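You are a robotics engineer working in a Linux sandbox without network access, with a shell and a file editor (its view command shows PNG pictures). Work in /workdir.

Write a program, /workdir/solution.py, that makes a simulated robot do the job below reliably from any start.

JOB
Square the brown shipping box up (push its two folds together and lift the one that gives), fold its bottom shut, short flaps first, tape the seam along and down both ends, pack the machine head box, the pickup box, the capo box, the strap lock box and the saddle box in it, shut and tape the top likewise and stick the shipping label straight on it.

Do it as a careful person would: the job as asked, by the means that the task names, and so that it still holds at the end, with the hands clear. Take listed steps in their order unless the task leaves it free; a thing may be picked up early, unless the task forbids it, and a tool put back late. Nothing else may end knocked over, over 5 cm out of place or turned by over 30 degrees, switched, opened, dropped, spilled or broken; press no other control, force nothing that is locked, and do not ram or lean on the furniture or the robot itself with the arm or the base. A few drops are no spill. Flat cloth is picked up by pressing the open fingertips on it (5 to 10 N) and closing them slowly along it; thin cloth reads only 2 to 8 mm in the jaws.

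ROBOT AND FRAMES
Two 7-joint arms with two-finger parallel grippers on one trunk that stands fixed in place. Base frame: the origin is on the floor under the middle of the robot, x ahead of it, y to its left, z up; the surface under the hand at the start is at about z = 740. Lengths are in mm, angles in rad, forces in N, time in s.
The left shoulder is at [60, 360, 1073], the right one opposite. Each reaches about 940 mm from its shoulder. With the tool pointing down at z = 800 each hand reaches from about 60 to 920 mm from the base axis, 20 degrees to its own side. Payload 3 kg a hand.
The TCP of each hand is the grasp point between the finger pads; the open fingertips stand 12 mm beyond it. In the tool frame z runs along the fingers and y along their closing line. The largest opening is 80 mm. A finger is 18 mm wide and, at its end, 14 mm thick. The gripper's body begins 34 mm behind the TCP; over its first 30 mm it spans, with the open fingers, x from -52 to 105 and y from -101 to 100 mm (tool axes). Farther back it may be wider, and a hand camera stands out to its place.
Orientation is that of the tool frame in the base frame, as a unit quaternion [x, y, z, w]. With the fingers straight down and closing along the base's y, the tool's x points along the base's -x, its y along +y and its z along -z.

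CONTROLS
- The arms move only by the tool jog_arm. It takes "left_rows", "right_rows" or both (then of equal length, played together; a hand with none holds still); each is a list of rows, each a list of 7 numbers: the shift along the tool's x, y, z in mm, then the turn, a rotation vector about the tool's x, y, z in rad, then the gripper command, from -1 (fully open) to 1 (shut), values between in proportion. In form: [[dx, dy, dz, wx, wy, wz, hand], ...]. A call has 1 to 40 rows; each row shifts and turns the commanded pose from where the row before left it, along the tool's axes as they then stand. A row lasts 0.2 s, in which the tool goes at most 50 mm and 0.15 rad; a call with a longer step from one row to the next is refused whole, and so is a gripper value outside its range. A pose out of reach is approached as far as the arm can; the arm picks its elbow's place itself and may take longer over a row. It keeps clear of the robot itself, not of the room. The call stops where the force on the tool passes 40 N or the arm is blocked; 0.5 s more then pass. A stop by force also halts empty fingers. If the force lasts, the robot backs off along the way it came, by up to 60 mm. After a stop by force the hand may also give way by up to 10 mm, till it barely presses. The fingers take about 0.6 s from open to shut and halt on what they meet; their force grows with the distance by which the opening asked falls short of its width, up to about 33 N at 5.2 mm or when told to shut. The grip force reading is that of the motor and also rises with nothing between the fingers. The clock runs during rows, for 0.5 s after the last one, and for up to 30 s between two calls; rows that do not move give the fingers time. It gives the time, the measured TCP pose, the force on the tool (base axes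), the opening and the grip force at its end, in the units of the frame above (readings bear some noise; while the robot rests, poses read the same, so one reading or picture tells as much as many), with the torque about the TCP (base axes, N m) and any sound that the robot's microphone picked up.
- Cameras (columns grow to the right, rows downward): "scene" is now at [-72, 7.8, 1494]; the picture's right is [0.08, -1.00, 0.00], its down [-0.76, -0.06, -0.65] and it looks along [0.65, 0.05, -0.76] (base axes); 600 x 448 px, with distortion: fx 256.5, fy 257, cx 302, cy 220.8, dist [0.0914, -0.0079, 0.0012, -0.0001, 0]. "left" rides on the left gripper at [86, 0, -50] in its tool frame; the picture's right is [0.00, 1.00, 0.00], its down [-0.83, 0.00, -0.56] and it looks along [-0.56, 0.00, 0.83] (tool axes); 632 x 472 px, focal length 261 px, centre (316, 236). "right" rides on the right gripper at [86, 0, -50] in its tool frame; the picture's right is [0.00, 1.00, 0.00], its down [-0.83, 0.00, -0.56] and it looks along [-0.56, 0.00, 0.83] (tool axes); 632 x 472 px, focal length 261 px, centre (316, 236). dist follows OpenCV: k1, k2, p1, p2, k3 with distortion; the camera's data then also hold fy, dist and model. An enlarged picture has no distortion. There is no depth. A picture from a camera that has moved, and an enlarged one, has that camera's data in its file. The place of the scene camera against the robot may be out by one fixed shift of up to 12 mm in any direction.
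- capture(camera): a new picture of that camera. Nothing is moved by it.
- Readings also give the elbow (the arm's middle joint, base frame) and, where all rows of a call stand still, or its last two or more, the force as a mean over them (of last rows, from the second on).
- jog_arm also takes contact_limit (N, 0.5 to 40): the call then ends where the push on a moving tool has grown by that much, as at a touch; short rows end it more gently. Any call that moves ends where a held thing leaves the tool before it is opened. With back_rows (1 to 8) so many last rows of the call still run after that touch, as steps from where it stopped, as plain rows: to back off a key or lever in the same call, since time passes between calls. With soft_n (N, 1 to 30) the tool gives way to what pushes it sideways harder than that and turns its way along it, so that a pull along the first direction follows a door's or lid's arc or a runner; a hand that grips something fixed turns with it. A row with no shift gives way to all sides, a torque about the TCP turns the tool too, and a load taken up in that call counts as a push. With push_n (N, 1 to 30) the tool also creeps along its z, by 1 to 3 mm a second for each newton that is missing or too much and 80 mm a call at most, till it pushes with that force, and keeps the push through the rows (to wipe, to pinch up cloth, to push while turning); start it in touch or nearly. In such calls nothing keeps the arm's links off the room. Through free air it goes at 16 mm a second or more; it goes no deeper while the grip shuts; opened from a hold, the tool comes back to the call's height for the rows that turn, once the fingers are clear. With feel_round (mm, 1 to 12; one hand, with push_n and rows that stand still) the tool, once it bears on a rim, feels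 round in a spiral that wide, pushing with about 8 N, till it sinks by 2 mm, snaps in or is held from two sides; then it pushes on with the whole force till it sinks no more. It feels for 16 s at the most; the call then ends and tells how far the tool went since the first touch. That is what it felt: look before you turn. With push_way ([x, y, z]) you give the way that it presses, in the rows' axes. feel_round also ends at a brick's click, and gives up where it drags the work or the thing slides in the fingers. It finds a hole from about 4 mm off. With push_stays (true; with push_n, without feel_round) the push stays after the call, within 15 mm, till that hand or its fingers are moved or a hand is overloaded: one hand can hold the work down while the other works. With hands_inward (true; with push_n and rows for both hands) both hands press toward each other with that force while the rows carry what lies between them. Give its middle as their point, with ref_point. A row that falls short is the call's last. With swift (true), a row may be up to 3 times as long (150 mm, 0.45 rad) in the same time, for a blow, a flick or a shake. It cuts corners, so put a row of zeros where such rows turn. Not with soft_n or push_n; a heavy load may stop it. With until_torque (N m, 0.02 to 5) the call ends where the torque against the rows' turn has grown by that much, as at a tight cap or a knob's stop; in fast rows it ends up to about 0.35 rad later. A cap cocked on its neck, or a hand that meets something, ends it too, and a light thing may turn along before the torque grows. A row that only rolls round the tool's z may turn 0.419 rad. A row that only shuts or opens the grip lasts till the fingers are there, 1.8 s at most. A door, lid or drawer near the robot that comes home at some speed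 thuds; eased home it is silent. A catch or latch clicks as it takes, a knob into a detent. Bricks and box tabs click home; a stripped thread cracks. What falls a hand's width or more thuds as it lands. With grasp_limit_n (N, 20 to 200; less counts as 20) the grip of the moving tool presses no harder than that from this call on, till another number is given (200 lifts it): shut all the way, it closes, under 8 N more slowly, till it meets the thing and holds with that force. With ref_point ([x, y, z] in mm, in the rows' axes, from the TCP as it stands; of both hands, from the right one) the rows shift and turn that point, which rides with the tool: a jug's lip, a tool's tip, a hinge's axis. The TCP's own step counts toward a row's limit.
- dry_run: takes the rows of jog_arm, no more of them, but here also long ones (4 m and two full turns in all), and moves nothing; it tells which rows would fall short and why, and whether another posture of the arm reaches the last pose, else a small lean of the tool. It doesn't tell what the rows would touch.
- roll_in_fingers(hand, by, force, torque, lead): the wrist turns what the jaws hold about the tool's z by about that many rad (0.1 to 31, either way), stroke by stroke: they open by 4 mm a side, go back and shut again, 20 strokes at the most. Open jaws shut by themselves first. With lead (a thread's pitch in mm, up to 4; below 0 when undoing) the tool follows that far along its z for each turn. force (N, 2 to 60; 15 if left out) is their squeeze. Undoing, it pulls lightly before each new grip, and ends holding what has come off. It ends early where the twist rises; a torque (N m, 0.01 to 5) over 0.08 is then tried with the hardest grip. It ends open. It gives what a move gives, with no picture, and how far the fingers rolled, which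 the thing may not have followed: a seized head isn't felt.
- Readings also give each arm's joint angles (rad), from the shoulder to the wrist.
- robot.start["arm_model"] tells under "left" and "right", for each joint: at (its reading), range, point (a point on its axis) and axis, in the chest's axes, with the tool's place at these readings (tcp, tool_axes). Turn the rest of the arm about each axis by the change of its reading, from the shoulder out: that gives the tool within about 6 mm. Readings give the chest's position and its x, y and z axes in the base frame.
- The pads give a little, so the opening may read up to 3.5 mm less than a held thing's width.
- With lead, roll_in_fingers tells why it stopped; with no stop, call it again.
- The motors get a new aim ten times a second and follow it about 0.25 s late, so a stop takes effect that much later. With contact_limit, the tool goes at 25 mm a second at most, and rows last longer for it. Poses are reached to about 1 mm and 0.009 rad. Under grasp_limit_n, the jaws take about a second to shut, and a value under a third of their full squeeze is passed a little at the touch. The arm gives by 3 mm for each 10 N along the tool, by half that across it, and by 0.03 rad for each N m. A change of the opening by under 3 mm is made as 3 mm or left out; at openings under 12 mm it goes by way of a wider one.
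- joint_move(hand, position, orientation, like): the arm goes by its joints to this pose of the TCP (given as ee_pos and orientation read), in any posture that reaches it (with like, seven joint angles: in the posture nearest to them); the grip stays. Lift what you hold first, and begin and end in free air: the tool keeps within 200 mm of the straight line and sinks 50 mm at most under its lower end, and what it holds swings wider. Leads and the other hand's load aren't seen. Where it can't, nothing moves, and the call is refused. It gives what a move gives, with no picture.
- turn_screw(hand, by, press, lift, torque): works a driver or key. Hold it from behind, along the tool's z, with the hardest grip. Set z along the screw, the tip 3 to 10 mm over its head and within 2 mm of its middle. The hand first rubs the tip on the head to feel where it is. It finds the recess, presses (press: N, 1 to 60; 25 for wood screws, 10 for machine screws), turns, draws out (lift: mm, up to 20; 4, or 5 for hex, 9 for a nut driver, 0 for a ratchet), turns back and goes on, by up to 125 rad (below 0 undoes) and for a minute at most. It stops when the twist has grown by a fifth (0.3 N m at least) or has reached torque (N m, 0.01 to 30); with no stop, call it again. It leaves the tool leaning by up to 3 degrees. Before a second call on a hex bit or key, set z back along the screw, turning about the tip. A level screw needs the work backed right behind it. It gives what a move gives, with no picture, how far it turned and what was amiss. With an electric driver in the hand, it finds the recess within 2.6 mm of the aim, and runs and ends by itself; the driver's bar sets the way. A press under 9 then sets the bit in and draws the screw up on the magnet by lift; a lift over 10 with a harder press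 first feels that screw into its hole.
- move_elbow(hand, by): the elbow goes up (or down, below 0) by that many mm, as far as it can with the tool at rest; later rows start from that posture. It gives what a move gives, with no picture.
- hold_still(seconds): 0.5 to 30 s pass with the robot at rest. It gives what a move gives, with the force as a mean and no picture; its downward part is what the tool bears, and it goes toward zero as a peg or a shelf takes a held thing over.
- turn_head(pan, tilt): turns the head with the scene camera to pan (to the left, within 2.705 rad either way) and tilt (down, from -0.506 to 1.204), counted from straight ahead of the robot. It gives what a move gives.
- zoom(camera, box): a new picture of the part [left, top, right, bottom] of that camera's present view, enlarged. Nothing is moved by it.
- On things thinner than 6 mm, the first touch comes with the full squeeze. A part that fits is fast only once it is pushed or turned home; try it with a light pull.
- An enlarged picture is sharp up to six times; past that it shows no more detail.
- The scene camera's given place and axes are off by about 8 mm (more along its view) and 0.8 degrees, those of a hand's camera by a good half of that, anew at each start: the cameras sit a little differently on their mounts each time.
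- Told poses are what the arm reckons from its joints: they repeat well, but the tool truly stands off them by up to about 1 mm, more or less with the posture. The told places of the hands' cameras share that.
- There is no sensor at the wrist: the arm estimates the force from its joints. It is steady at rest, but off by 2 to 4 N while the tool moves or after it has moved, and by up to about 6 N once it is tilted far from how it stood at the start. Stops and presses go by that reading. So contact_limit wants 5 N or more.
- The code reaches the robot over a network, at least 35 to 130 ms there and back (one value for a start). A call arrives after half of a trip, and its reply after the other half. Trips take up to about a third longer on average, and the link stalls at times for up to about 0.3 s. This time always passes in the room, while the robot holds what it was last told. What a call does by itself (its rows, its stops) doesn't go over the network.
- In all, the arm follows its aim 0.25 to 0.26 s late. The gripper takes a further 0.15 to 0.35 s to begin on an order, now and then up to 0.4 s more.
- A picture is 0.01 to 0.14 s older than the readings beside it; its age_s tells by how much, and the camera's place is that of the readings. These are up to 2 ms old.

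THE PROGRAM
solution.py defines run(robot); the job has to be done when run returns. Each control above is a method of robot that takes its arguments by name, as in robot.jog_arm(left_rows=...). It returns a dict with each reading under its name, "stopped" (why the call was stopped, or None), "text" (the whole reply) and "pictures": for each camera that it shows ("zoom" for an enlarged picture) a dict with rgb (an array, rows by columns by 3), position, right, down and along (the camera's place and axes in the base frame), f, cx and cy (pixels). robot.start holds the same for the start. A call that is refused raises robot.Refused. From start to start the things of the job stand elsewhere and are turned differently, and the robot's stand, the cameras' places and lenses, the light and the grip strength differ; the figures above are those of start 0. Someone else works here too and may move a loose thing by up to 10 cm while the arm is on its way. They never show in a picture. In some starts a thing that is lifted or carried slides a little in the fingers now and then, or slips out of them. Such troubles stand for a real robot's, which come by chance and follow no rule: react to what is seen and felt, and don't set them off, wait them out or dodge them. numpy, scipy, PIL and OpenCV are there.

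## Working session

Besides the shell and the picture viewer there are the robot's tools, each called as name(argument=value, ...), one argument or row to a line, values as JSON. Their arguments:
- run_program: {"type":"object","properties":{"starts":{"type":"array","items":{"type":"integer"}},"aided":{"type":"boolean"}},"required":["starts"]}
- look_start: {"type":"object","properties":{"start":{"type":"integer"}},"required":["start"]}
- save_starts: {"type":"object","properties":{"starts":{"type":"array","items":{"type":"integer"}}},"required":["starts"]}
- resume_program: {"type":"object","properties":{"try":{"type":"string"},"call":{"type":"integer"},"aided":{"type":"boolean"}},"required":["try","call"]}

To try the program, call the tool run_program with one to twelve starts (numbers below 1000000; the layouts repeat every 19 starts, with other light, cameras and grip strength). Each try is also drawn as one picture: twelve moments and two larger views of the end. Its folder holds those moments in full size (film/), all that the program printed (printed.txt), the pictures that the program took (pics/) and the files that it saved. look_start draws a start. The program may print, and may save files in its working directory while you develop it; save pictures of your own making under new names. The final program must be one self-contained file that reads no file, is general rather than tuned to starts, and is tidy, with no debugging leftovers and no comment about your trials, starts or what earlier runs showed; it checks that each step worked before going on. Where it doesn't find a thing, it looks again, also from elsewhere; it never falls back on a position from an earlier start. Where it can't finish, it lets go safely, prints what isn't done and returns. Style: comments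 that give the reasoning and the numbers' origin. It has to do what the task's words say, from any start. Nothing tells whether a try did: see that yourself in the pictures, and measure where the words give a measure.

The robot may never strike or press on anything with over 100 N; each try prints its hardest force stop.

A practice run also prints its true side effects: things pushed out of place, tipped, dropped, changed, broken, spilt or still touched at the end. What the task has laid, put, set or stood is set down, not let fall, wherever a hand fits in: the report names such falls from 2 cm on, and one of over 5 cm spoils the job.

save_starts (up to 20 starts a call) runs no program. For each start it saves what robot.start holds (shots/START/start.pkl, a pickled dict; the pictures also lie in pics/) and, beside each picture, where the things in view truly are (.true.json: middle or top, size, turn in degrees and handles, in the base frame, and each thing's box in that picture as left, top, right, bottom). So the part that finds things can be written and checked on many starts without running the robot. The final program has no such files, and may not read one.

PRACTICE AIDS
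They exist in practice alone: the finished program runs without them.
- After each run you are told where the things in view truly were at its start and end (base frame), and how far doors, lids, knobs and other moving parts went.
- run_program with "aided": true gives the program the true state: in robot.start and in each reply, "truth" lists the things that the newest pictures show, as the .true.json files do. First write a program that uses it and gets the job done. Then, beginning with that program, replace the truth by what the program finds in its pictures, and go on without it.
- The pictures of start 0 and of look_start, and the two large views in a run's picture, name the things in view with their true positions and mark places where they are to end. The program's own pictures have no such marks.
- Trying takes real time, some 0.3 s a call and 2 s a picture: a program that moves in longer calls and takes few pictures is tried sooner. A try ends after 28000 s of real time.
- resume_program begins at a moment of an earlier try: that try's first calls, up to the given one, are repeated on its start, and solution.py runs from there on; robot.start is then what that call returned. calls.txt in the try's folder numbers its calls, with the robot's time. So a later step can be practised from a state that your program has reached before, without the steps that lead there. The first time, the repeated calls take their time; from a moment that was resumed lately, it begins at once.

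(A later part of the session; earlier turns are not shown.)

```bash
cd /workdir; cat src/b_arm.py
```

```text
# ---------------------------------------------------------------- the arms' model and posture planning

# The hand in tool axes. The fingertips are 12 beyond the TCP and 18 wide; the body is a bar of
# 38 x 200; a block sits on its -x side, and the camera on a stalk on its +x side.
TIP, FINGER_HALF_WIDTH, FINGER_THICK = 12.0, 9.0, 14.0
HAND_BALLS = ([(0, y, z, 25) for y in (-80, -48, -16, 16, 48, 80) for z in (-57, -86)]
              + [(-36, 0, -56, 22), (-36, 0, -76, 22), (93, 0, -64, 21), (58, 0, -79, 12)])
JOINT_MARGIN = 0.12   # rad; nearer to a limit the controller leaves the least-motion rule
ARM_GAP = 15.0        # what the arms are to keep from the room and from each other


class Arm:
    """Kinematics of one arm for many postures at once, and its shape as a set of balls."""

    def __init__(self, model, chest):
        self.at = np.array(model["at"])
        self.low, self.high = np.array(model["range"]).T
        self.points = np.array(model["point"]) + chest
        self.axes = np.array([unit(a) for a in model["axis"]])
        self.tool = (np.array(model["tcp"]) + chest,
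                     Rotation.from_matrix(np.array(model["tool_axes"]).T).as_matrix())
        self.cross = np.array([np.cross(np.eye(3), a) for a in self.axes])
        shoulder, upper, elbow, wrist = self.points[[0, 2, 3, 4]]
        fore = self.axes[4] * np.sign(self.axes[4] @ (wrist - elbow))
        links = [(0, shoulder - 150 * Z, 75), (0, shoulder - 270 * Z, 90),
                 (1, shoulder + 0.45 * (upper - shoulder), 65), (2, shoulder + 0.8 * (upper - shoulder), 65),
                 (3, wrist - 300 * fore, 65), (4, wrist - 215 * fore, 62), (5, wrist, 51),
                 (5, place(self.tool, [0, 0, -232]), 52), (5, place(self.tool, [0, 0, -185]), 50),
                 (6, place(self.tool, [0, 0, -135]), 47)]
        for side in (-1, 1):   # the joints' drums, and the forearm's bridge, taken on both sides
            links += [(1, shoulder + 70 * side * self.axes[1], 66), (2, elbow + 55 * side * self.axes[3], 60),
                      (4, wrist - 125 * fore + 60 * side * self.axes[5], 48),
                      (4, wrist + 70 * side * self.axes[5], 51), (6, place(self.tool, [0, 68 * side, -130]), 26)]
        self.links = sorted(links, key=lambda ball: ball[0])
        self.opening = 80.0
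        self.load = []   # balls (x, y, z, radius in tool axes) round what the hand holds
        self.served = self.at[None]   # postures that have served for a plan; some are too rare to be drawn twice
        self.shunned = np.zeros((0, 7))   # and those that have just let one down

    def frames(self, Q):
        """Each link's motion from the model's posture, as turns (n, 7, 3, 3) and shifts (n, 7, 3)."""
        angle = (Q - self.at)[..., None, None]
        own = np.eye(3) + np.sin(angle) * self.cross + (1 - np.cos(angle)) * (self.cross @ self.cross)
        own_shift = self.points - np.einsum("njab,jb->nja", own, self.points)
        turns, shifts = own.copy(), own_shift.copy()
        for j in range(1, 7):
            turns[:, j] = turns[:, j - 1] @ own[:, j]
            shifts[:, j] = shifts[:, j - 1] + np.einsum("nab,nb->na", turns[:, j - 1], own_shift[:, j])
        return turns, shifts

    def pose(self, q):
        turns, shifts = self.frames(np.asarray(q)[None])
        return compose((shifts[0, 6], turns[0, 6]), self.tool)

    def elbow(self, q):
        turns, shifts = self.frames(q[None])
        return turns[0, 2] @ self.points[3] + shifts[0, 2]

    def step_to(self, Q, pose, damping=1e-5):
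        """One least-motion step of the postures Q towards a pose; also how far off they were, and the Jacobians, transposed."""
        turns, shifts = self.frames(Q)
        p, R = turns[:, 6] @ self.tool[0] + shifts[:, 6], turns[:, 6] @ self.tool[1]
        axes = np.einsum("njab,jb->nja", turns, self.axes)
        points = np.einsum("njab,jb->nja", turns, self.points) + shifts
        Jt = np.concatenate([np.cross(axes, p[:, None] - points) / 1000, axes], axis=2)
        error = np.hstack([(pose[0] - p) / 1000, Rotation.from_matrix(pose[1] @ R.transpose(0, 2, 1)).as_rotvec()])
        dq = (Jt @ np.linalg.solve(Jt.transpose(0, 2, 1) @ Jt + damping * np.eye(6), error[..., None]))[..., 0]
        dq *= np.minimum(1, 0.5 / (np.abs(dq).max(axis=1, keepdims=True) + 1e-9))
        return Q + dq, np.linalg.norm(error, axis=1), Jt

    def postures(self, pose, near, rng):
        """A spread of postures that reach a pose: random ones drawn to it, then their neighbours."""
        Q = np.vstack([near, self.served[np.argsort(self.step_to(self.served, pose)[1])[:12]],
                       near + rng.normal(0, 0.5, (30, 7)), rng.uniform(self.low, self.high, (220, 7))])
        for rounds in (35, 12):
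            for _ in range(rounds):
                Q, off, _ = self.step_to(np.clip(Q, self.low + JOINT_MARGIN, self.high - JOINT_MARGIN), pose, 1e-3)
            Q = Q[(off < 2e-3) & np.all(np.abs(Q[:, None] - self.shunned).max(axis=2) > 0.25, axis=1)]
            Q = Q[~np.tril(np.abs(Q[:, None] - Q).max(axis=2) < 0.1, -1).any(axis=1)]
            if rounds == 12 or not len(Q):
                return Q
            Q = np.vstack([Q] + [Q + rng.normal(0, 0.35, Q.shape) for _ in range(4)])

    def follow(self, Q, poses):
        """The postures (n, t, 7) in which the controller would take the tool through the poses.

        Also gives each one's reserve: under 0 it nears a joint's limit, or a singular posture, at which the
        least difference sends the arm another way; at -1 it meets them.
        """
        track, reserve = [], np.full(len(Q), 9.0)
        for pose in poses:
            before = Q
            for _ in range(3):
                Q, off, Jt = self.step_to(Q, pose)
            # The tool's least speed for 1 rad/s of the joints.
            ease = np.sqrt(np.abs(np.linalg.eigvalsh(Jt.transpose(0, 2, 1) @ Jt)[:, 0]))
            # With its bridge rolled towards the upper arm, the forearm folds up 0.16 rad less.
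            margin = np.minimum(np.minimum(Q - self.low, self.high - Q).min(axis=1),
                                self.high[3] + 0.16 * np.sin(Q[:, 4]) - Q[:, 3])
            reserve = np.minimum.reduce([reserve, margin / JOINT_MARGIN - 1, (2e-3 - off) * 2e3,
                                         (0.42 - np.abs(Q - before).max(axis=1)) * 8, (Q[:, 3] - 0.6) * 4,
                                         ease / 0.04 - 1])
            track.append(Q)
        return np.stack(track, axis=1), reserve

    def elbow_way(self, Q, pose):
        """The joints' motion that swings the elbow and leaves the tool at its pose."""
        return np.linalg.svd(self.step_to(Q, pose)[2])[0][..., -1]

    def steadiness(self, tracks, poses):
        """The tracks' reserves if the path is 7 mm off, and if a joint move leaves the elbow a little elsewhere.

        Near a singular posture they may fork, or run into it.
        """
        offs = np.repeat(7 * np.vstack([np.eye(3), -np.eye(3), np.zeros((2, 3))]), len(tracks), axis=0)
        elbow = 0.15 * self.elbow_way(tracks[:, 0], poses[0])
        others, reserve = self.follow(np.vstack([tracks[:, 0] + way * elbow for way in (0, 0, 0, 0, 0, 0, 1, -1)]),
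                                      [(p + offs, R) for p, R in poses])
        fork = np.abs(others.reshape(8, *tracks.shape) - tracks)[:6].max(axis=(0, 2, 3))
        return 2 - fork / 0.2, reserve.reshape(8, -1)[6:].min(axis=0)

    def balls(self, Q, loaded=True):
        """Centres (n, k, 3), radii and link numbers of the balls; 7 is the hand, 8 its fingers and load."""
        fingers = [(0, side * (self.opening / 2 + out), z, radius)
                   for side in (-1, 1) for out, z, radius in ((7, 2, 11), (12, -20, 14))]
        rows = (self.links + [(7, place(self.tool, b[:3]), b[3]) for b in HAND_BALLS]
                + [(8, place(self.tool, b[:3]), b[3]) for b in fingers + self.load * loaded])
        link = np.array([row[0] for row in rows])
        turns, shifts = self.frames(Q)
        own = np.minimum(link, 6)
        centres = np.einsum("nkab,kb->nka", turns[:, own], np.array([row[1] for row in rows])) + shifts[:, own]
        return centres, np.array([row[2] for row in rows], float), link


def ball_gap(a, ra, b, rb):
    """The least gap between two sets of balls, for each of n moments."""
    square = ((a * a).sum(-1)[:, :, None] + (b * b).sum(-1)[:, None] - 2 * a @ b.transpose(0, 2, 1))
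    return (np.sqrt(np.maximum(square, 0)) - ra[:, None] - rb).min(axis=(1, 2))


CORNERS = np.array([(i, j, k) for i in (-1, 1) for j in (-1, 1) for k in (-1, 1)], float)


class Solid:
    """A part of a thing: a block, or with round=True a cylinder about its z. Sizes are halves.

    A vague part helps to find the thing by its colour, but its outline is not measured.
    """

    def __init__(self, centre, half, colour=None, turn=np.eye(3), round=False, vague=False):
        self.pose, self.half = (np.asarray(centre, float), turn), np.asarray(half, float)
        self.colour, self.round, self.vague = colour, round, vague or not colour
        self.corners = place(self.pose, CORNERS * self.half)

    def gaps(self, points):
        out = np.abs(local(self.pose, points))
        if self.round:
            out = np.stack([np.hypot(out[..., 0], out[..., 1]), out[..., 2]], axis=-1) - self.half[1:]
        else:
            out = out - self.half
        return np.linalg.norm(np.maximum(out, 0), axis=-1) + np.minimum(out.max(-1), 0)

    def hits(self, eye, rays):
        """How far along rays from the eye it is met; infinite where it is missed."""
        eye, rays = local(self.pose, eye), rays @ self.pose[1] + 1e-12
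        faces = np.stack([-self.half - eye, self.half - eye])[:, None] / rays
        near, far = faces.min(axis=0).max(axis=1), faces.max(axis=0).min(axis=1)
        if self.round:
            square = (rays[:, :2] ** 2).sum(axis=1)
            middle = -rays[:, :2] @ eye[:2] / square
            chord = np.sqrt(np.maximum(middle ** 2 + (self.half[0] ** 2 - eye[:2] @ eye[:2]) / square, 0))
            near, far = np.maximum(near, middle - chord), np.minimum(far, middle + chord)
        return np.where((near < far) & (near > 0), near, np.inf)

    def edges(self, spacing):
        """Points along its edges in its own frame, and the edges' directions there."""
        if self.round:
            angles = steps(0, 360, math.degrees(spacing / self.half[0]))[1:]
            rows = [(np.array([cos(a), sin(a), end]) * self.half, (-sin(a), cos(a), 0))
                    for a in angles for end in (-1, 1)]
        else:
            counts = np.round(2 * self.half / spacing).astype(int)
            rows = [(np.insert(corner, axis, (2 * i + 1) / n - 1) * self.half, np.eye(3)[axis])
                    for axis, n in enumerate(counts) for i in range(n) for corner in CORNERS[:4, 1:]]
        return np.array(rows).reshape(-1, 2, 3).transpose(1, 0, 2)


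def corners(pose, solids):
    return place(pose, np.vstack([solid.corners for solid in solids]))


# The head and its mast as a hand's camera sees them, with the 25 mm that the robot itself keeps from them.
HEAD = [Solid((-176, 0, 1130), (45, 45, 390), round=True), Solid((-120, 0, 1505), (75, 110, 45))]


class Room:
    """What the arms must keep clear of: the robot's head, the bench's top, the wall at the left, and the things."""

    def __init__(self):
        self.wall = (np.array([0.0, 520.0, 0.0]), -Y)   # a point and the normal; cautious until it is seen
        self.front = (np.array([450.0, 0.0, 0.0]), X)   # the bench's near edge, likewise
        self.things = {}                               # name: (pose, solids)

    def bound(self, mat, half):
        self.wall = (place(mat, (half[1] + 8) * Y), -mat[1][:, 1])
        self.front = (place(mat, -(half[0] + 15) * X), mat[1][:, 0])

    def gaps(self, centres, radii, skip=()):
        """How far balls are from all that; beyond 100 it does not matter."""
        gap, behind = (centres - self.wall[0]) @ self.wall[1], centres[..., 0] < 100
        gap[behind] = np.minimum.reduce([gap[behind]] + [solid.gaps(centres[behind]) for solid in HEAD])
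        if "bench" not in skip:
            gap = np.minimum(gap, centres[..., 2] - TABLE)
        for name, (pose, solids) in self.things.items():
            if name not in skip:
                points, hull = local(pose, centres), corners(ORIGIN, solids)
                near = np.all((points > hull.min(axis=0) - 100) & (points < hull.max(axis=0) + 100), axis=-1)
                if near.any():
                    gap[near] = np.minimum.reduce([gap[near]] + [solid.gaps(points[near]) for solid in solids])
        return gap - radii

    def inside(self, point):
        """How far a point is from the bench's near edge."""
        return (point - self.front[0]) @ self.front[1]

    def space(self, pose, half, skip=()):
        """How far a footprint of that half length and width would be from the things."""
        points = place(pose, [(x, y, 20) for x in steps(-half[0], half[0], 25) for y in steps(-half[1], half[1], 25)])
        return self.gaps(points, 0, [BENCH, *skip]).min()

    @contextmanager
    def supposing(self, changes):
        """For trying plans out: the room with things {name: (pose, solids)} put elsewhere, or with None away."""
        actual = dict(self.things)
        self.things.update(changes)
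        for name in [name for name, thing in changes.items() if thing is None]:
            del self.things[name]
        try:
            yield
        finally:
            self.things.clear()
            self.things.update(actual)


class Planner:
    """Picks postures for tool paths, and finds free ways from one posture to another."""

    def __init__(self, start, room):
        chest = np.array(start["chest position"])
        self.arms = {hand: Arm(start["arm_model"][hand], chest) for hand in HANDS}
        self.room = room
        self.rng = np.random.default_rng(0)

    def clearance(self, hand, Q, touch=None):
        """How far the postures Q keep from the room and from the arm's own base and upper arm.

        With touch (names of things) the hand is at work on them, along a path that the step
        itself lays out: the hand is not held off those things, nor the fingers off the bench.
        """
        centres, radii, link = self.arms[hand].balls(Q)

        def from_room(links, skip=()):
            mine = np.isin(link, links)
            return self.room.gaps(centres[:, mine], radii[mine], skip).min(axis=1)

        def from_own(links, others):
            mine, theirs = np.isin(link, links), np.isin(link, others)
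            return ball_gap(centres[:, mine], radii[mine], centres[:, theirs], radii[theirs])

        gaps = [from_own([5, 6, 7, 8], [0, 1]), from_own([7, 8], [2, 3])]
        if touch is None:
            return np.minimum.reduce(gaps + [from_room(range(2, 9))])
        # At work the places of hand and wrist are known exactly, and the hand's balls are generous by a few mm.
        near = np.minimum.reduce([from_room([4, 5, 6]) - 5, from_room([7], touch), from_room([8], [*touch, "bench"])])
        return np.minimum.reduce(gaps + [from_room([2, 3]), from_room([4, 5, 6], touch), ARM_GAP + 2 * near])

    def shape(self, hand, Q, at_work=False):
        """An arm's balls as (centres, radii); at work the hands may come nearer to each other, as to the room.

        The robot itself halts an arm that comes within some 28 mm of the other's shoulder.
        """
        centres, radii, link = self.arms[hand].balls(Q)
        return centres, radii + 15 * (link <= 1) - at_work * ARM_GAP / 2 * (link >= 7)

    def mutual(self, left, right):
        return ball_gap(*self.shape("left", left), *self.shape("right", right))

    def guard(self, hand, now, poses):
        """Refuses a move that would take the arm's links into the wall, the bench or the head.

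        At a joint's limit the controller swings the elbow in a way that cannot be foreseen.
        """
        arm = self.arms[hand]
        track = np.vstack([now, arm.follow(now[None], poses)[0][0]])
        margins = np.minimum(track - arm.low, arm.high - track).min(axis=1)
        if margins.min() < min(0.02, margins[0] - 0.01):
            raise Failed(f"the {hand} arm would meet a joint's limit")
        centres, radii, link = arm.balls(track)
        links = (link >= 2) & (link < 7)
        gaps = self.room.gaps(centres[:, links], radii[links], self.room.things).min(axis=1)
        if gaps.min() < min(0, gaps[0] - 2):
            raise Failed(f"the {hand} arm would touch the wall, the bench or the head")

    def tracks(self, hand, poses, now, touch):
        """The usable ways to play the poses as (worth, reserve, track), best first."""
        arm = self.arms[hand]
        Q = arm.postures(poses[0], now, self.rng)
        tracks, reserve = arm.follow(Q, poses) if len(Q) else (Q, np.zeros(0))
        tracks, reserve = tracks[reserve > -0.5], reserve[reserve > -0.5]
        if not len(tracks):
            return []
        room = self.clearance(hand, tracks.reshape(-1, 7), touch).reshape(len(tracks), -1).min(axis=1)
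        reserve = np.minimum(np.minimum(reserve, room / ARM_GAP - 1), 1.5)
        way = 0.08 * np.abs(tracks[:, 0] - now).sum(axis=1)
        tracks, reserve, way = (values[np.argsort(way - reserve)[:40]] for values in (tracks, reserve, way))
        off_path, off_elbow = arm.steadiness(tracks, poses)
        reserve = np.minimum(reserve, off_path)
        worth = reserve - way - np.clip(reserve - off_elbow, 0, 1) / 2
        return [(worth[i], reserve[i], tracks[i]) for i in np.argsort(-worth) if reserve[i] > -0.5]

    def choose(self, phases, now, touch, stay=()):
        """The postures in which to begin a plan: (reserve, {hand: posture}), or (-9, None)."""
        dense, legs = densify({hand: [p[0]] + p for hand, p in chain(phases).items()}, 30, 0.12)
        firsts = np.cumsum([1] + [len(next(iter(phase.values()))) for phase in phases])
        cuts = [firsts[k] for k, phase in enumerate(phases) if k and isinstance(phase, Afresh)]
        spans = [slice(a, b) for a, b in zip([0, *(np.searchsorted(legs, cuts, "right") - 1)],
                                             [*np.searchsorted(legs, cuts), len(legs)])]

        def options(hand, span):
            if hand not in dense:
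                found = [(9, 9, np.tile(now[hand], (span.stop - span.start, 1)))]
            elif hand in stay:   # it has no choice
                found = [(9, 9, self.arms[hand].follow(now[hand][None], dense[hand][span])[0][0])]
            else:
                found = self.tracks(hand, dense[hand][span], now[hand], touch)
            return [(*option, self.shape(hand, option[2], True)) for option in found]

        rights = options("right", slice(0, len(legs)))
        lefts = [options("left", span) for span in spans if rights]
        best = (-99, -9, None)
        for worth_r, spare_r, right, (centres, radii) in rights:
            partners = []
            for span, choices in zip(spans, lefts):
                partners.append((-99, -9, None))
                for worth_l, spare_l, left, shape in choices:
                    if min(worth_l, worth_r) > max(best[0], partners[-1][0]):
                        spare = min(spare_l, spare_r, ball_gap(*shape, centres[span], radii).min() / ARM_GAP - 1)
                        worth = spare + min(worth_l - spare_l, worth_r - spare_r)
                        if spare > -0.5 and worth > partners[-1][0]:
                            partners[-1] = (worth, spare, left[0])
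            worth, spare = (min(partner[k] for partner in partners) for k in (0, 1))
            if worth > best[0]:
                best = (worth, spare, {"left": [partner[2] for partner in partners], "right": [right[0]]})
        if best[2] is None:
            return -9, None
        for hand in dense:
            self.arms[hand].served = np.vstack([self.arms[hand].served, *best[2][hand]])
        return best[1], {hand: postures[0] for hand, postures in best[2].items()}

    def way(self, hand, now, goal, direct=True):
        """Joint waypoints from the present posture to the goal, clear of everything, or None."""
        arm, other = self.arms[hand], now["left" if hand == "right" else "right"]

        def pair(Q):
            return (Q, other[None]) if hand == "left" else (other[None], Q)

        def gaps(Q):
            return np.minimum(self.clearance(hand, Q), self.mutual(*pair(Q)))

        ends = np.array([now[hand], goal])
        end_gaps = gaps(ends) - 3
        if self.mutual(*pair(ends[1:])) < -ARM_GAP:   # the other arm is where this one is to go
            return None

        def free(a, b):
            # Near its ends the way may be as tight as they are; elsewhere it keeps a wide berth.
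            Q = np.linspace(a, b, 2 + int(np.abs(b - a).sum() / 0.06))
            need = (end_gaps + 40 * np.abs(Q[:, None] - ends).max(axis=2)).min(axis=1)
            return bool(np.all(gaps(Q) >= np.minimum(need, 2 * ARM_GAP)))

        if direct and free(*ends):
            return [goal]
        trees = [([ends[0]], [-1]), ([ends[1]], [-1])]
        for k in range(2500):   # two trees of free postures grow until they see each other
            (nodes, parents), (far_nodes, far_parents) = trees[k % 2], trees[1 - k % 2]
            aim = ends[0] + (ends[1] - ends[0]) * self.rng.random() + self.rng.normal(0, 0.4 + k / 1500, 7)
            aim = np.clip(aim, arm.low + JOINT_MARGIN, arm.high - JOINT_MARGIN)
            i = int(np.argmin(np.linalg.norm(np.array(nodes) - aim, axis=1)))
            new = nodes[i] + (aim - nodes[i]) * min(1, self.rng.choice([0.2, 0.8]) / np.linalg.norm(aim - nodes[i]))
            if not free(nodes[i], new):
                continue
            nodes.append(new)
            parents.append(i)
            j = int(np.argmin(np.linalg.norm(np.array(far_nodes) - new, axis=1)))
            if free(new, far_nodes[j]):
                halves = [self.branch(nodes, parents, len(nodes) - 1), self.branch(far_nodes, far_parents, j)]
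                chain = halves[k % 2][::-1] + halves[1 - k % 2]
                short, i = [], 0
                while i < len(chain) - 1:
                    i = next(j for j in range(len(chain) - 1 - (i == 0), i, -1)
                             if j == i + 1 or free(chain[i], chain[j]))
                    short.append(chain[i])
                return short
        return None

    @staticmethod
    def branch(nodes, parents, i):
        chain = []
        while i >= 0:
            chain.append(nodes[i])
            i = parents[i]
        return chain
```

```bash
cd /workdir; sed -n 1,330p src/g_job.py
```

```text
# ---------------------------------------------------------------- the job

# Both arms reach the carton's ends and the gun's whole run only near this place, and with the seam
# about at the heading that best_heading gives. The clamp that turns it over needs a flatter one.
BEST_PLACE = np.array([515.0, 27.0, TABLE])
FLIP_HEADINGS = (-34, -38, -30, -26, -22)
SQUARING_OFFSETS, SQUARING_JAWS = (0, -25, 25), {"left": 40, "right": 10}
AMPLE = 0.15          # a reserve of the arms that leaves room for the carton to be a few mm off
WORK_RADIUS = 250.0   # how far from the carton's middle the hands come down as low as a small box
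OPENED = 15.0         # the angle between the walls at which a finger fits under the upper flap
HOLDS = ((0, 40), (-40, 40), (40, 40), (0, 30), (0, 55))   # where, and at what lean, the carton is held aside
PIN_LEANS = (50, 45, 55, 40)   # of the hand that pins the label


def best_heading(point, rim):
    """The middle of a band some 7 degrees wide in the arms' model.

    Flatter, the right arm meets a limit as the taping begins; steeper, it ends at the left one's shoulder.
    """
    return (-45 if rim == BOTTOM_RIM else -48.5) + (point - BEST_PLACE) @ [-0.085, 0.125, 0]


def folding(rim, side):
    return folding_short(rim, side) + folding_long(rim, side)


def pickings(box, hands):
    """The ways to take a small box up, the plainest first."""
    return {(hand, side, pitch, yaw): picking(hand, goods_grip(box, side, pitch), yaw)
            for yaw in (0, 20, -20, 33, -33) for pitch in (0, 15, -15, 30, -30, 45, -45)
            for hand in hands for side in (1, -1)}


def goods_after(name):
    """For Room.supposing: without the small boxes whose turn is yet to come."""
    return dict.fromkeys(list(GOODS)[list(GOODS).index(name) + 1:])


def taping_held(rim, grip, hold):
    """The gun's run together with the left hand's two holds."""
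    (before, *run), (over, down) = taping(rim, grip), holding(rim)
    return [{**over, **before}, down, *run[:5], over, *holding_aside(rim, *hold), *run[5:]]


# A thing in a hand: the tool's pose in the thing's frame, where the thing lay, and which way round the hand is on it.
Held = namedtuple("Held", "name hand grip home side")


class Job:
    """The steps of the job. Each looks again just before it touches, and checks what it has done."""

    def __init__(self, robot):
        self.rig = Rig(robot)
        self.sight = Sight(self.rig)
        self.room, self.things = self.rig.room, self.rig.room.things
        self.shear = FLAT
        self.work = {}     # where the carton is yet to be shut, for each height of its rim
        self.spare = 0.0   # what the arms have to spare there
        self.gun_place = None   # where the gun is within reach and out of the way
        self.goods = dict(GOODS)   # the small boxes' sizes as they lie
        self.held = None   # the thing in a hand
        self.dropped = {}  # where those things belong that have slipped out of one

    def where(self, name):
        return self.things[name][0]

    def expect(self, name, pose=None, solids=None):
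        """Notes what a step should have made of a thing; the next look starts from that."""
        self.things[name] = (pose or self.where(name), solids or self.things[name][1])

    def carry(self, hand, grip=None, balls=()):
        """Tells the planner what a hand holds: balls in the frame in which the tool's pose is grip."""
        self.rig.planner.arms[hand].load = [(*local(grip, ball[:3]), ball[3]) for ball in balls]

    def hold(self, name, hand, grip, balls, side=1):
        self.held = Held(name, hand, grip, self.dropped.pop(name, self.things.pop(name)[0]), side)
        self.carry(hand, grip, balls)

    def release(self, pose=None):
        """Notes that the hand no longer holds its thing, and where that lies unless it is packed."""
        self.carry(self.held.hand)
        if pose:
            name = self.held.name
            self.things[name] = (pose, self.goods[name].solids() if name in GOODS else THINGS[name][0])
        self.held = None

    def approach(self, name, plan, keys, jaws):
        """Brings the hands before a thing for the best of the plans plan(*key), and looks at it from there.

        If the thing has been moved meanwhile, this starts over. Returns the key and the phases.
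        """
        for _ in range(4):
            before = self.where(name)
            key = self.rig.ready({key: within(before, plan(*key)) for key in keys}, jaws, [name])
            if not self.sight.look(name):
                self.sight.seek(name)
            elif np.all(np.less(apart(before, self.where(name)), (15, 6))):
                phases = within(self.where(name), plan(*key))
                if not self.rig.unfit(phases):
                    return key, phases
        raise Failed(f"the {name} does not stay in its place")

    # ---- room to work in

    def reserve(self, name, plans, jaws):
        """What the arms would have to spare in the best of some plans on a thing."""
        plans = {k: within(self.where(name), plan) for k, plan in enumerate(plans)}
        return self.rig.select(plans, jaws, [name], ample=AMPLE)[0]

    def reserve_at(self, pose, rim, to_beat=-1):
        """The least that the arms would have to spare in shutting the carton there, and in turning it over."""
        def reserves():
            self.expect(CARTON, solids=standing_carton(rim, upper=AJAR))
            yield self.reserve(TAPE_GUN, [fetching_gun(GUN_GRIP)], {"right": 50})
            if rim == BOTTOM_RIM:
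                yield self.reserve(CARTON, [flipping(goal - heading(pose[1][:, 0])) for goal in FLIP_HEADINGS],
                                   {"left": 80, "right": 80})
            self.expect(CARTON, solids=standing_carton(rim))
            yield self.reserve(CARTON, [folding(rim, side) for side in (-1, 1)], {"left": 50, "right": 0})
            self.expect(CARTON, solids=standing_carton(rim, upper=SHUT))
            del self.things[TAPE_GUN]
            self.carry("right", GUN_GRIP, GUN_BALLS)
            yield self.reserve(CARTON, [taping_held(rim, SAGGED_GRIP, hold) for hold in HOLDS],
                               {"left": 80, "right": HANDLE_WIDTH})

        least = 9
        with self.room.supposing({CARTON: (pose, standing_carton(rim))}):
            for reserve in reserves():
                least = min(least, reserve)
                if least <= to_beat:
                    break
        self.carry("right")
        return least

    def work_place(self, rim):
        """A free place for the carton at which the arms can shut it, and what they have to spare there."""
        ranked = []
        for point in grid(BEST_PLACE, 120, 24):
            for turn in (0, -2.5, 2.5):
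                pose = spot(point, best_heading(point, rim) + turn)
                space = self.room.space(pose, (END, SIDE), [CARTON])
                # The corners sweep 25 when it is turned, and a hand wants 80. One corner may jut over the bench's edge.
                if space > 25 and self.room.inside(point) > 120:
                    ranked.append((np.linalg.norm(point - BEST_PLACE) + 12 * abs(turn) + max(0, 80 - space) / 2, pose))
        best = (None, -1)
        for tried, (_, pose) in enumerate(sorted(ranked, key=lambda r: r[0])[:24]):
            best = max(best, (pose, self.reserve_at(pose, rim, best[1] + 0.05)), key=lambda b: b[1] - 0.06 * (b is not best))
            if best[1] > AMPLE - 0.03 * tried:   # the longer the search, the less will do
                break
        return best

    def squaring_reserve(self):
        return 9 if self.shear > OPENED else self.reserve(CARTON, [squaring(offset) for offset in SQUARING_OFFSETS], SQUARING_JAWS)

    def gun_places(self):
        """Where the gun lies, then free places close by, those farthest from the work first.

        Within 38 mm and 18 degrees it still counts as being in its place.
        """
        home, middle, places = self.where(TAPE_GUN), spot((-141.5, 50.5, 0)), []
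        for way in range(0, 360, 45):
            for turn in (0, -18, 18):
                pose = compose(home, compose(middle, compose(spot(38 * rot(Z, way) @ X, turn), inverse(middle))))
                gaps = [self.room.gaps(place(pose, s.pose[0] + s.edges(20)[0]), 0, [BENCH, TAPE_GUN]).min() for s in GUN]
                if min(gaps) > 8 and self.room.inside(place(pose, GUN[2].pose[0])) > 0:
                    places.append((np.linalg.norm(place(pose, GUN[0].pose[0]) - BEST_PLACE) - abs(turn), pose))
        return [home] + [pose for _, pose in sorted(places, key=lambda p: -p[0])]

    def make_room(self):
        """Chooses where the carton is to be shut, and clears the gun and the small boxes out of the way.

        What lies behind that place can only be reached as long as the carton is flat.
        """
        options = []
        for pose in self.gun_places():
            with self.room.supposing({TAPE_GUN: (pose, GUN), **dict.fromkeys(GOODS)}):
                least = min(self.squaring_reserve(), self.reserve(TAPE_GUN, [fetching_gun(GUN_GRIP)], {"right": 50}))
                if least > 0 or least > -1 and not options:
                    work, reserves = zip(*(self.work_place(rim) for rim in (BOTTOM_RIM, TOP_RIM)))
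                    options.append((min(least, *reserves), pose, work))
                    if max(option[0] for option in options) > 0.1 - 0.1 * len(options) or len(options) == 6:
                        break
        self.spare, self.gun_place, work = max(options, key=lambda option: option[0], default=(-1, None, None))
        if self.spare <= -1:
            raise Failed("there is no free place at which the arms can shut the carton")
        self.work = dict(zip((BOTTOM_RIM, TOP_RIM), work))
        if self.gun_place is not self.where(TAPE_GUN):
            self.drag_gun(self.gun_place)
        self.clear_goods()

    def clear_goods(self):
        for name in GOODS:
            if name in self.things and self.in_the_way(name):
                self.pick(name, ["left"] if self.picking_reserve(name, ["left"]) > 0 else HANDS)
                self.set_down()

    def picking_reserve(self, name, hands=HANDS):
        box = self.goods[name]
        return self.reserve(name, pickings(box, hands).values(), dict.fromkeys(HANDS, goods_jaws(box)))

    def in_the_way(self, name):
        """Whether a small box would hinder the work on the carton, or be harder to take from beside that."""
        gap = min(self.things[name][1][0].gaps(local(self.where(name), work[0] + 10 * Z)) for work in self.work.values())
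        packed = dict.fromkeys(list(GOODS)[:list(GOODS).index(name)])
        with self.room.supposing({CARTON: (self.work[TOP_RIM], standing_carton(TOP_RIM)), **packed}):
            later = self.picking_reserve(name)
        if gap < np.hypot(END, SIDE) + 30 or later < AMPLE and later < self.picking_reserve(name) - 0.2:
            return True
        with self.room.supposing(goods_after(name)):
            enough = min(self.spare - 0.1, AMPLE)
            return self.squaring_reserve() < enough or (gap < WORK_RADIUS and BOTTOM_RIM in self.work
                                                        and self.reserve_at(self.work[BOTTOM_RIM], BOTTOM_RIM) < enough)

    # ---- the carton

    def open_carton(self):
        rig = self.rig
        if self.shear > OPENED:   # by a try that was cut short
            return
        _, (over, near, down, push, away) = self.approach(
            CARTON, squaring, [(offset,) for offset in SQUARING_OFFSETS], SQUARING_JAWS)
        rig.move(chain([over, near]))
        rig.move(down, contact_limit=12)
        rig.move(push)
        rig.move(away)
        self.see_opening()
        if self.shear <= OPENED:
            raise Failed(f"the carton's walls only opened by {self.shear:.0f} degrees")

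    def see_opening(self):
        self.shear, = self.sight.find(CARTON, lying_carton, [(30,), (45,), (15,), (FLAT,)])

    def stand_bottom_up(self):
        rig = self.rig
        keys = [(nearer, pitch, yaw, side) for nearer in (0, 70) for pitch in (20, 30)
                for yaw, side in ((0, 1), (0, -1), (20, 1), (-20, -1))]
        (nearer, *_), (before, grasp, turned, stood, away) = self.approach(
            CARTON, lambda *key: standing_up(self.shear, *key), keys, {"right": 60})
        rig.move(chain([before, grasp]), step=25)
        if not rig.take({"right": BOARD}):
            raise Failed("the flap is not in the fingers")
        rig.move(turned, step=20, turn=0.08)
        rig.move(stood, step=5)
        rig.grip({"right": 30})
        rig.move(away)
        self.expect(CARTON, compose(self.where(CARTON), spot((HALF_LONG + HALF_SHORT * cos(self.shear), -nearer, 0))))
        self.see_shear(BOTTOM_RIM, self.shear)

    def see_shear(self, rim, guess):
        self.expect(CARTON, solids=standing_carton(rim, guess))
        self.shear, = self.sight.find(CARTON, lambda shear: standing_carton(rim, shear), [(guess,), (guess - 15,), (guess + 15,)])

    def set_square(self, rim, beyond):
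        rig, work = self.rig, self.work[rim]
        _, (over, down, racked, stood, away) = self.approach(
            CARTON, lambda *sides: overbending(rim, self.shear, beyond, compose(inverse(self.where(CARTON)), work), sides),
            [(1, 1), (1, -1), (-1, 1), (-1, -1)], {"left": 50, "right": 50})
        rig.move(chain([over, down]), step=25)
        if not rig.take({"left": BOARD, "right": BOARD}):
            raise Failed("the short flaps are not in the fingers")
        rig.move(racked, step=20, turn=0.1)
        rig.move(stood)
        rig.grip({"left": 40, "right": 40})
        rig.move(away)
        self.expect(CARTON, work)
        self.see_shear(rim, 90)
        if abs(self.shear - 90) > 5:
            raise Failed(f"the carton's walls rest at {self.shear:.0f} degrees")

    def fold_flaps(self, rim):
        """Folds the upper end's flaps, the short ones first."""
        rig = self.rig
        (side,), (over, down, bend, *_) = self.approach(
            CARTON, lambda side: folding(rim, side), [(-1,), (1,)], {"left": 50, "right": 0})
        rig.move(chain([over, down]), step=25)
        if not rig.take({"left": BOARD}):
            raise Failed("the short flap is not in the fingers")
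        rig.move(bend, step=8, turn=0.06)
        self.unrack(rim)
        push, hook, across, inward, roll, lift, *rest = within(self.where(CARTON), folding(rim, side))[3:]
        rig.move(push, step=8)
        rig.grip({"left": 80})
        rig.move(hook, step=10)
        rig.move(across, step=25, jaws={"right": 40})
        rig.move(inward, step=15)
        if not rig.take({"right": BOARD}):
            raise Failed("the long flap is not in the fingers")
        rig.move(roll, step=10, turn=0.06)
        rig.move(lift, step=25)
        self.expect(CARTON, solids=standing_carton(rim, upper=(85, 85, 0, 0)))
        rig.ready({0: rest}, {}, [CARTON], stay=["right"])
        _, down, hook, leave, flat, away = rest
        rig.move(down, step=20)
        rig.move(hook, step=8)
        rig.grip({"right": 12})
        rig.move(leave, step=15)
        rig.move(flat, step=10, last=GENTLY)
        rig.move(away, step=20)
        if self.see_long_flaps(rim, AJAR) < 20:
            raise Failed("a long flap has not stayed bent")

    def unrack(self, rim):
        """Draws the end that the left hand holds sideways till the walls are square; the other end stays by its friction.

        The flap twists between the leaning pads as it is bent. Racked by 3 degrees, the walls jam the other flap.
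        """
        seen = self.sight.look(CARTON, lambda shear: standing_carton(rim, shear, (FIRST_BEND, 0, 0, 0)), [(90,)])
        if seen:
            rack = seen.values[6] - 90
            half_way = -HALF_LONG * sin(rack) * seen.pose()[1][:, 1]
            self.rig.move({"left": [shifted(self.rig.aim["left"], 2 * half_way)]}, step=GENTLY)
            self.expect(CARTON, compose(shifted(seen.pose(), half_way), spot((0, 0, 0), rack)))
        self.expect(CARTON, solids=standing_carton(rim))

    def see_long_flaps(self, rim, expected):
        """The lesser angle of the upper long flaps."""
        self.expect(CARTON, solids=standing_carton(rim, upper=expected))
        guesses = [expected[2:], *((angle, angle) for angle in (60, 25, 0))]
        return min(self.sight.find(CARTON, lambda *angles: standing_carton(rim, upper=(*expected[:2], *angles)), guesses))

    def turn_over(self):
        rig = self.rig
        now = heading(self.where(CARTON)[1][:, 0])
        (yaw,), (over, near, align, *_) = self.approach(
            CARTON, flipping, [(goal - now,) for goal in FLIP_HEADINGS], {"left": 80, "right": 80})
        rig.move(chain([over, near]), step=20)
        rig.move(align, step=4)
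        # As it swings into line it also slides along its seam; clamped off its middle, it would drag on the bench.
```

```bash
cd /workdir; sed -n 330,660p src/g_job.py; cat src/h_run.py
```

```text
        # As it swings into line it also slides along its seam; clamped off its middle, it would drag on the bench.
        self.expect(CARTON, compose(self.where(CARTON), spot((0, 0, 0), yaw)))
        seen = self.sight.look(CARTON)
        level, clamp, turned, down, away = phases = within(self.where(CARTON), flipping(0))[3:]
        if not seen or rig.unfit(phases):
            raise Failed("the carton has not swung into line between the hands")
        rig.move(level, step=10)
        rig.move(clamp, step=4)
        rig.move(turned, step=20, turn=0.1)
        rig.move(down, step=5)
        rig.move(away, step=10)
        self.expect(CARTON, solids=standing_carton(TOP_RIM))
        self.shear = 90.0
        self.sight.find(CARTON)
        del self.work[BOTTOM_RIM]

    # ---- the tape

    def drag_gun(self, goal):
        rig = self.rig
        keys = [(along, pitch, side) for along in (-190, -235, -275) for pitch in (0, -20, 20) for side in (1, -1)]
        _, (over, near, down, drag, lift) = self.approach(
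            TAPE_GUN, lambda *key: dragging_gun(compose(inverse(self.where(TAPE_GUN)), goal), *key), keys, {"right": 50})
        rig.move(chain([over, near]))
        rig.move(down, contact_limit=12)
        if not rig.take({"right": HANDLE_WIDTH}):
            raise Failed("the tape gun is not in the fingers")
        rig.move(drag, step=6, turn=0.04)
        rig.grip({"right": 50})
        rig.move(lift)
        self.expect(TAPE_GUN, goal)
        self.sight.find(TAPE_GUN)

    def take_gun(self):
        rig = self.rig
        strayed = apart(self.where(TAPE_GUN), self.gun_place)[0] > 15
        if strayed and self.reserve(TAPE_GUN, [fetching_gun(GUN_GRIP)], {"right": 50}) < 0.1:
            self.drag_gun(self.gun_place)
        _, (over, near, down, lift) = self.approach(TAPE_GUN, lambda: fetching_gun(GUN_GRIP), [()], {"right": 50})
        rig.move(chain([over, near]))
        rig.move(down, contact_limit=12)
        if not rig.take({"right": HANDLE_WIDTH}):
            raise Failed("the tape gun is not in the fingers")
        self.hold(TAPE_GUN, "right", SAGGED_GRIP, GUN_BALLS)
        rig.move(lift, step=20)

    def put_gun_back(self):
        rig = self.rig
        _, near, down, away = phases = within(self.held.home, fetching_gun(GUN_GRIP))
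        rig.ready({0: phases}, {}, self.things)   # the gun fits between them, as it came from there
        rig.move(near, step=25)
        rig.move(down, step=GENTLY)
        rig.grip({"right": 50})
        self.release(self.held.home)
        rig.move(away, step=25)

    def tape_seam(self, rim):
        rig = self.rig
        self.take_gun()
        for _ in range(3):
            hold, (over, down, *_) = self.approach(
                CARTON, lambda *hold: taping_held(rim, self.held.grip, hold), HOLDS, {"left": 80})
            carton, grip = self.where(CARTON), self.sight.held(TAPE_GUN, "right", GUN, self.held.grip)
            self.held = self.held._replace(grip=grip)
            if not rig.unfit(within(carton, taping_held(rim, grip, hold))):
                break
        else:
            raise Failed("the tape gun does not stay put in the fingers")

        def go(phase, step):
            """Tells whether tape came off the roll, as it does when it sticks."""
            rig.heard = ""
            rig.move(within(carton, taping(rim, grip))[phase], step=step, turn=0.08)
            return "rip" in rig.heard

        def dab_till(sound, way, most=8):
            """Weak jaws are prised open by a steady push on the roller; they do bear a short one."""
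            stop = rig.aim["right"]
            for deeper in range(3, most + 1, 5):
                if sound not in rig.heard:
                    rig.move({"right": [shifted(stop, by * carton[1] @ way) for by in (-10, -10, deeper, deeper)]}, step=14)
            return sound in rig.heard

        def along_wall(phases, way):
            """What was heard at each stop, with a "+" where the tape took and a "|" where it snapped."""
            marks = ""
            for phase in phases:
                go(phase, 5)
                dab_till("rip", way)
                marks += re.sub(r"\++", "+", "".join("+|"[sound == "snap"] for sound in re.findall("rip|snap", rig.heard)))
            return marks

        rig.move(chain([over, down]), step=12, last=GENTLY)
        self.expect(CARTON, solids=standing_carton(rim, upper=SHUT))
        seated, near = rig.opening("right"), along_wall((1, 2, 3), -X)
        go(4, 5)
        carton = shifted(carton, (4 + TOP_GIVE - rig.press("right", -Z, 10, 20)) * Z)   # the top as it is felt
        top = [go(5, 6) and "snap" not in rig.heard]
        rig.move({"left": over["left"]}, step=25)
        plans = {key: within(carton, taping_held(rim, grip, key))[8:] for key in (hold, *HOLDS)}
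        rig.set_elbow("right", plans[hold])
        over, down, *_ = plans[rig.ready(plans, {}, [CARTON], stay=["right"])]
        rig.move(down, step=15, last=GENTLY)
        top.append(go(6, 10) and "snap" not in rig.heard)
        far = along_wall((7, 8, 9), X)
        grip = (grip[0], rot(Z, PRISING * max(0, rig.opening("right") - seated)) @ grip[1])
        go(10, 4)
        dab_till("snap", X, 13)   # the blade has to bear on the wall
        go(11, 8)
        rig.move(over)
        self.put_gun_back()
        # Only the piece that runs over the top counts on the walls, and it has to reach two of the stops.
        if not all(top) or not near.endswith("++") or not far.startswith("++"):
            raise Failed("the tape has not stuck all the way")
        if self.see_long_flaps(rim, SHUT) < 80:
            raise Failed("the tape does not hold the flaps down")

    # ---- the goods

    def pick(self, name, hands=HANDS):
        """Takes a small box up. Tells whether the hand holds it upright and in line, as it does if it can."""
        rig, box = self.rig, self.goods[name]
        plans = pickings(box, hands)
        (hand, side, pitch, yaw), (over, near, down, lift) = self.approach(
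            name, lambda *key: plans[key], plans, dict.fromkeys(HANDS, goods_jaws(box)))
        rig.move(chain([over, near]))
        rig.move(down, contact_limit=8)
        in_line = rig.take({hand: box.width}, 20)
        if not -5 < rig.opening(hand) - box.width < 24:   # so much more it reads when askew
            raise Failed(f"the {name} is not in the fingers")
        balls = [(along * (box.length / 2 - 25), 0, box.height / 2, 32) for along in (-1, 0, 1)]
        self.hold(name, hand, goods_grip(box, side, pitch), balls, side)
        rig.move(lift, step=25)
        return in_line and pitch == yaw == 0

    def free_place(self):
        """A place for the held box off the work, where the hand can take it upright; failing that, its old one."""
        name, hand, grip, home, side = self.held
        box, ranked = self.goods[name], []
        handy = np.array([520, 380 if hand == "left" else -330, TABLE])
        for point in grid(handy, 320):
            if self.room.inside(point) > box.length / 2 + 25 and all(
                    np.linalg.norm(point - work[0]) > WORK_RADIUS + box.length / 2 for work in self.work.values()):
                for yaw in range(0, 360, 45):
                    # The open fingers need room at its long sides.
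                    space = self.room.space(spot(point, yaw), (box.length / 2, box.width / 2 + 15))
                    ranked += [(np.linalg.norm(point - handy) / 8 - min(50, space), spot(point, yaw))] * int(space > 16)
        places = [pose for _, pose in sorted(ranked, key=lambda r: r[0])]
        plan, arm = picking(hand, grip) + picking(hand, goods_grip(box, side))[:3], self.rig.planner.arms[hand]
        for _ in range(12):
            with self.room.supposing({"work": (self.work[TOP_RIM], standing_carton(TOP_RIM))}):
                _, key, _ = self.rig.select({k: within(pose, plan) for k, pose in enumerate(places[:200])},
                                            {hand: goods_jaws(box)})
            if key is None:
                break
            pose, load, arm.load = places.pop(key), arm.load, []
            with self.room.supposing({name: (pose, box.solids()), **goods_after(name)}):
                reserve, arm.load = self.squaring_reserve(), load
            if reserve > min(self.spare, 0) - 0.2:
                return pose
        return home

    def set_down(self):
        rig, (name, hand, grip, *_), pose = self.rig, self.held, self.free_place()
        _, near, down, lift = phases = within(pose, picking(hand, grip))
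        rig.ready({0: phases}, {})
        rig.move(near, step=25)
        rig.move(down, step=4, contact_limit=6, may_stop=True)
        rig.grip({hand: self.goods[name].width + 24})
        self.release(pose)
        rig.move(lift, step=25)

    def see_lie(self, name):
        """A small box that has slipped out of the fingers may lie on its side; it is then packed like that."""
        form = (lambda angle: GOODS[name].tipped(angle).solids(), [(0,), (90,)])
        self.sight.find(name, *form)
        point = self.where(name)[0]
        self.sight.face("left" if point[1] > 0 else "right", point, 0)   # the head alone can't tell width from height
        angle, = self.sight.find(name, *form)
        self.goods[name] = GOODS[name].tipped(90 if angle > 45 else 0)
        self.expect(name, solids=self.goods[name].solids())

    def pack(self, name):
        """The two large boxes go to the carton's ends, on its short flaps; the others are piled up between them."""
        rig, box, number = self.rig, self.goods[name], list(GOODS).index(name)
        end = (-1, 1, 0, 0, 0)[number]
        floor = 2 * BOARD if end else BOARD + sum(below.height for below in list(self.goods.values())[2:number])
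        if not self.pick(name):   # only an upright hand fits into the carton
            self.set_down()
            if not self.pick(name):
                raise Failed(f"the {name} cannot be taken squarely")
        hand = self.held.hand
        leans = [end * lean for lean in (11, 6, 16)] if end else (0, 8, -8)
        keys = [(side, lean) for lean in leans for side in (1, -1)]
        _, (over, near, down, *shove, away) = self.approach(
            CARTON, lambda *key: stowing(box, hand, end, floor, *key), keys, {})
        rig.move(chain([over, near]), step=15)
        rig.move(down, step=4, contact_limit=5, may_stop=True)
        if not rig.holds(hand, box.width):
            raise Failed(f"the {name} has left the fingers")
        rig.grip({hand: box.width + 10})
        self.release()
        if end:
            rig.move(shove[0], step=15)
            rig.grip({hand: 0})
            rig.move(shove[1], step=6)
            rig.grip({hand: 80})
            rig.move(shove[2], step=6)
            rig.grip({hand: 50})
        rig.move(away, step=25)

    # ---- the label

    def peel_label(self):
        rig = self.rig
        # The hand has to lay it the same way round as it took it, or the glue would face up.
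        side = max((1, -1), key=lambda side: min(
            self.reserve(SHIPPING_LABEL, [peeling(side)], {"right": PEELING_JAWS[0]}),
            self.reserve(CARTON, [laying(side, lean) for lean in PIN_LEANS], {"left": 50, "right": 0})))
        _, (over, near, down, *pinch, peel) = self.approach(SHIPPING_LABEL, peeling, [(side,)], {"right": PEELING_JAWS[0]})
        feeder = self.where(SHIPPING_LABEL)
        self.expect(SHIPPING_LABEL, solids=LOOSE_LABEL)
        rig.move(chain([over, near]), step=20)
        rig.move(down, contact_limit=12)
        for phase, jaws in zip(pinch, PEELING_JAWS):
            rig.move(phase, step=3, jaws={"right": jaws})
        rig.grip({"right": 0})
        self.hold(SHIPPING_LABEL, "right", ORIGIN, [(0, 0, 60, 55), (0, 0, 95, 50)], side)
        self.things[FEEDER] = (feeder, LABEL[1:])
        rig.move(peel, step=5)
        if rig.opening("right") < 0.15:   # between the pads it reads 0.2 or more, but it may also hang by its glue
            with self.room.supposing({FEEDER: None, SHIPPING_LABEL: (feeder, LOOSE_LABEL)}):
                still_there = self.sight.look(SHIPPING_LABEL)
            if still_there:
                self.release()
                del self.things[FEEDER]
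                self.things[SHIPPING_LABEL] = (still_there.pose(), LOOSE_LABEL)
                raise Failed("the label has stayed on its feeder")

    def lay_label(self):
        rig = self.rig
        if not self.held:
            self.peel_label()
        keys = [(self.held.side, lean) for lean in PIN_LEANS]
        _, (over, near, laid, pin, leave, away) = self.approach(CARTON, laying, keys, {"left": 50})
        rig.move(chain([over, near]), step=15)
        rig.move(laid, step=4, turn=0.05)
        rig.move(pin, step=15, last=GENTLY)
        rig.grip({"right": 20})
        self.release()
        rig.move(leave, step=6)
        rig.move(away, step=20)

    def press_label(self):
        rig = self.rig
        _, (_, *dabs, away) = self.approach(CARTON, dabbing, [(1,), (-1,)], {"right": 40})
        for above, down in zip(dabs[::2], dabs[1::2]):
            rig.move(above)
            rig.move(down, step=GENTLY)
            rig.press("right", -Z, 8, 14)
            rig.move(above)
        rig.move(away)
        self.things[SHIPPING_LABEL] = (compose(self.where(CARTON), spot(LABEL_PLACE + 0.5 * Z)), LABEL[:1])
        rig.park()
        if not self.sight.look(SHIPPING_LABEL):
            raise Failed("the label is not to be seen on the carton")
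        askew = apart(self.where(SHIPPING_LABEL), self.where(CARTON))[1]
        if askew > 5:
            print(f"The label sits askew by {askew:.0f} degrees.")

    # ---- the whole

    def steps(self):
        """The job as (what is done, method, arguments)."""
        return [("find the things", self.sight.survey),
                ("make room", self.make_room),
                ("open the flat carton", self.open_carton),
                ("stand it bottom up", self.stand_bottom_up),
                ("set it square", self.set_square, BOTTOM_RIM, 134),
                ("fold its bottom shut", self.fold_flaps, BOTTOM_RIM),
                ("tape its bottom", self.tape_seam, BOTTOM_RIM),
                ("turn it over", self.turn_over),
                ("set it back in its place", self.set_square, TOP_RIM, 90),
                *((f"pack the {name}", self.pack, name) for name in GOODS),
                ("fold its top shut", self.fold_flaps, TOP_RIM),
                ("tape its top", self.tape_seam, TOP_RIM),
                ("lay the label on it", self.lay_label),
                ("press the label down", self.press_label)]

    def review(self, failed):
        """Someone else works here too: if things have been moved, or a step has failed, the way is cleared again."""
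        for name in GOODS.keys() & self.dropped.keys():
            self.see_lie(name)
            del self.dropped[name]
        if self.work and failed and self.shear <= OPENED:
            self.see_opening()
        if self.work and (self.sight.look_round() or failed):
            (self.clear_goods if self.shear > OPENED else self.make_room)()

    def let_go(self):
        """Gets the hands off the work after a step has gone wrong, and puts down what they hold."""
        rig = self.rig
        rig.reply = rig.robot.hold_still(seconds=1)   # emptied jaws take a moment to shut
        if self.held and self.held.name != SHIPPING_LABEL and rig.opening(self.held.hand) < 10:
            self.dropped[self.held.name] = self.held.home
            self.release(self.held.home)   # it is sought when it is next wanted
        for hand in ("right", "left"):
            rig.back_off(hand, holding=bool(self.held) and hand == self.held.hand)
        if self.held and self.held.name != SHIPPING_LABEL:
            (self.put_gun_back if self.held.name == TAPE_GUN else self.set_down)()
        rig.park()

    def do(self, what, step, *arguments):
        """Tries a step up to four times; tells whether it is done."""
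        troubles = (Failed, self.rig.robot.Refused)
        for tried in range(4):
            try:
                if tried:
                    self.let_go()
                self.review(failed=tried > 0)
                step(*arguments)
                return True
            except troubles as trouble:
                print(f"Could not {what}: {trouble}.")
        with suppress(*troubles):
            self.let_go()
        return False


def run(robot):
    job = Job(robot)
    steps = job.steps()
    while steps and job.do(*steps[0]):
        del steps[0]
    if steps:
        print("Not done:", ", ".join(what for what, *_ in steps) + ".")
```

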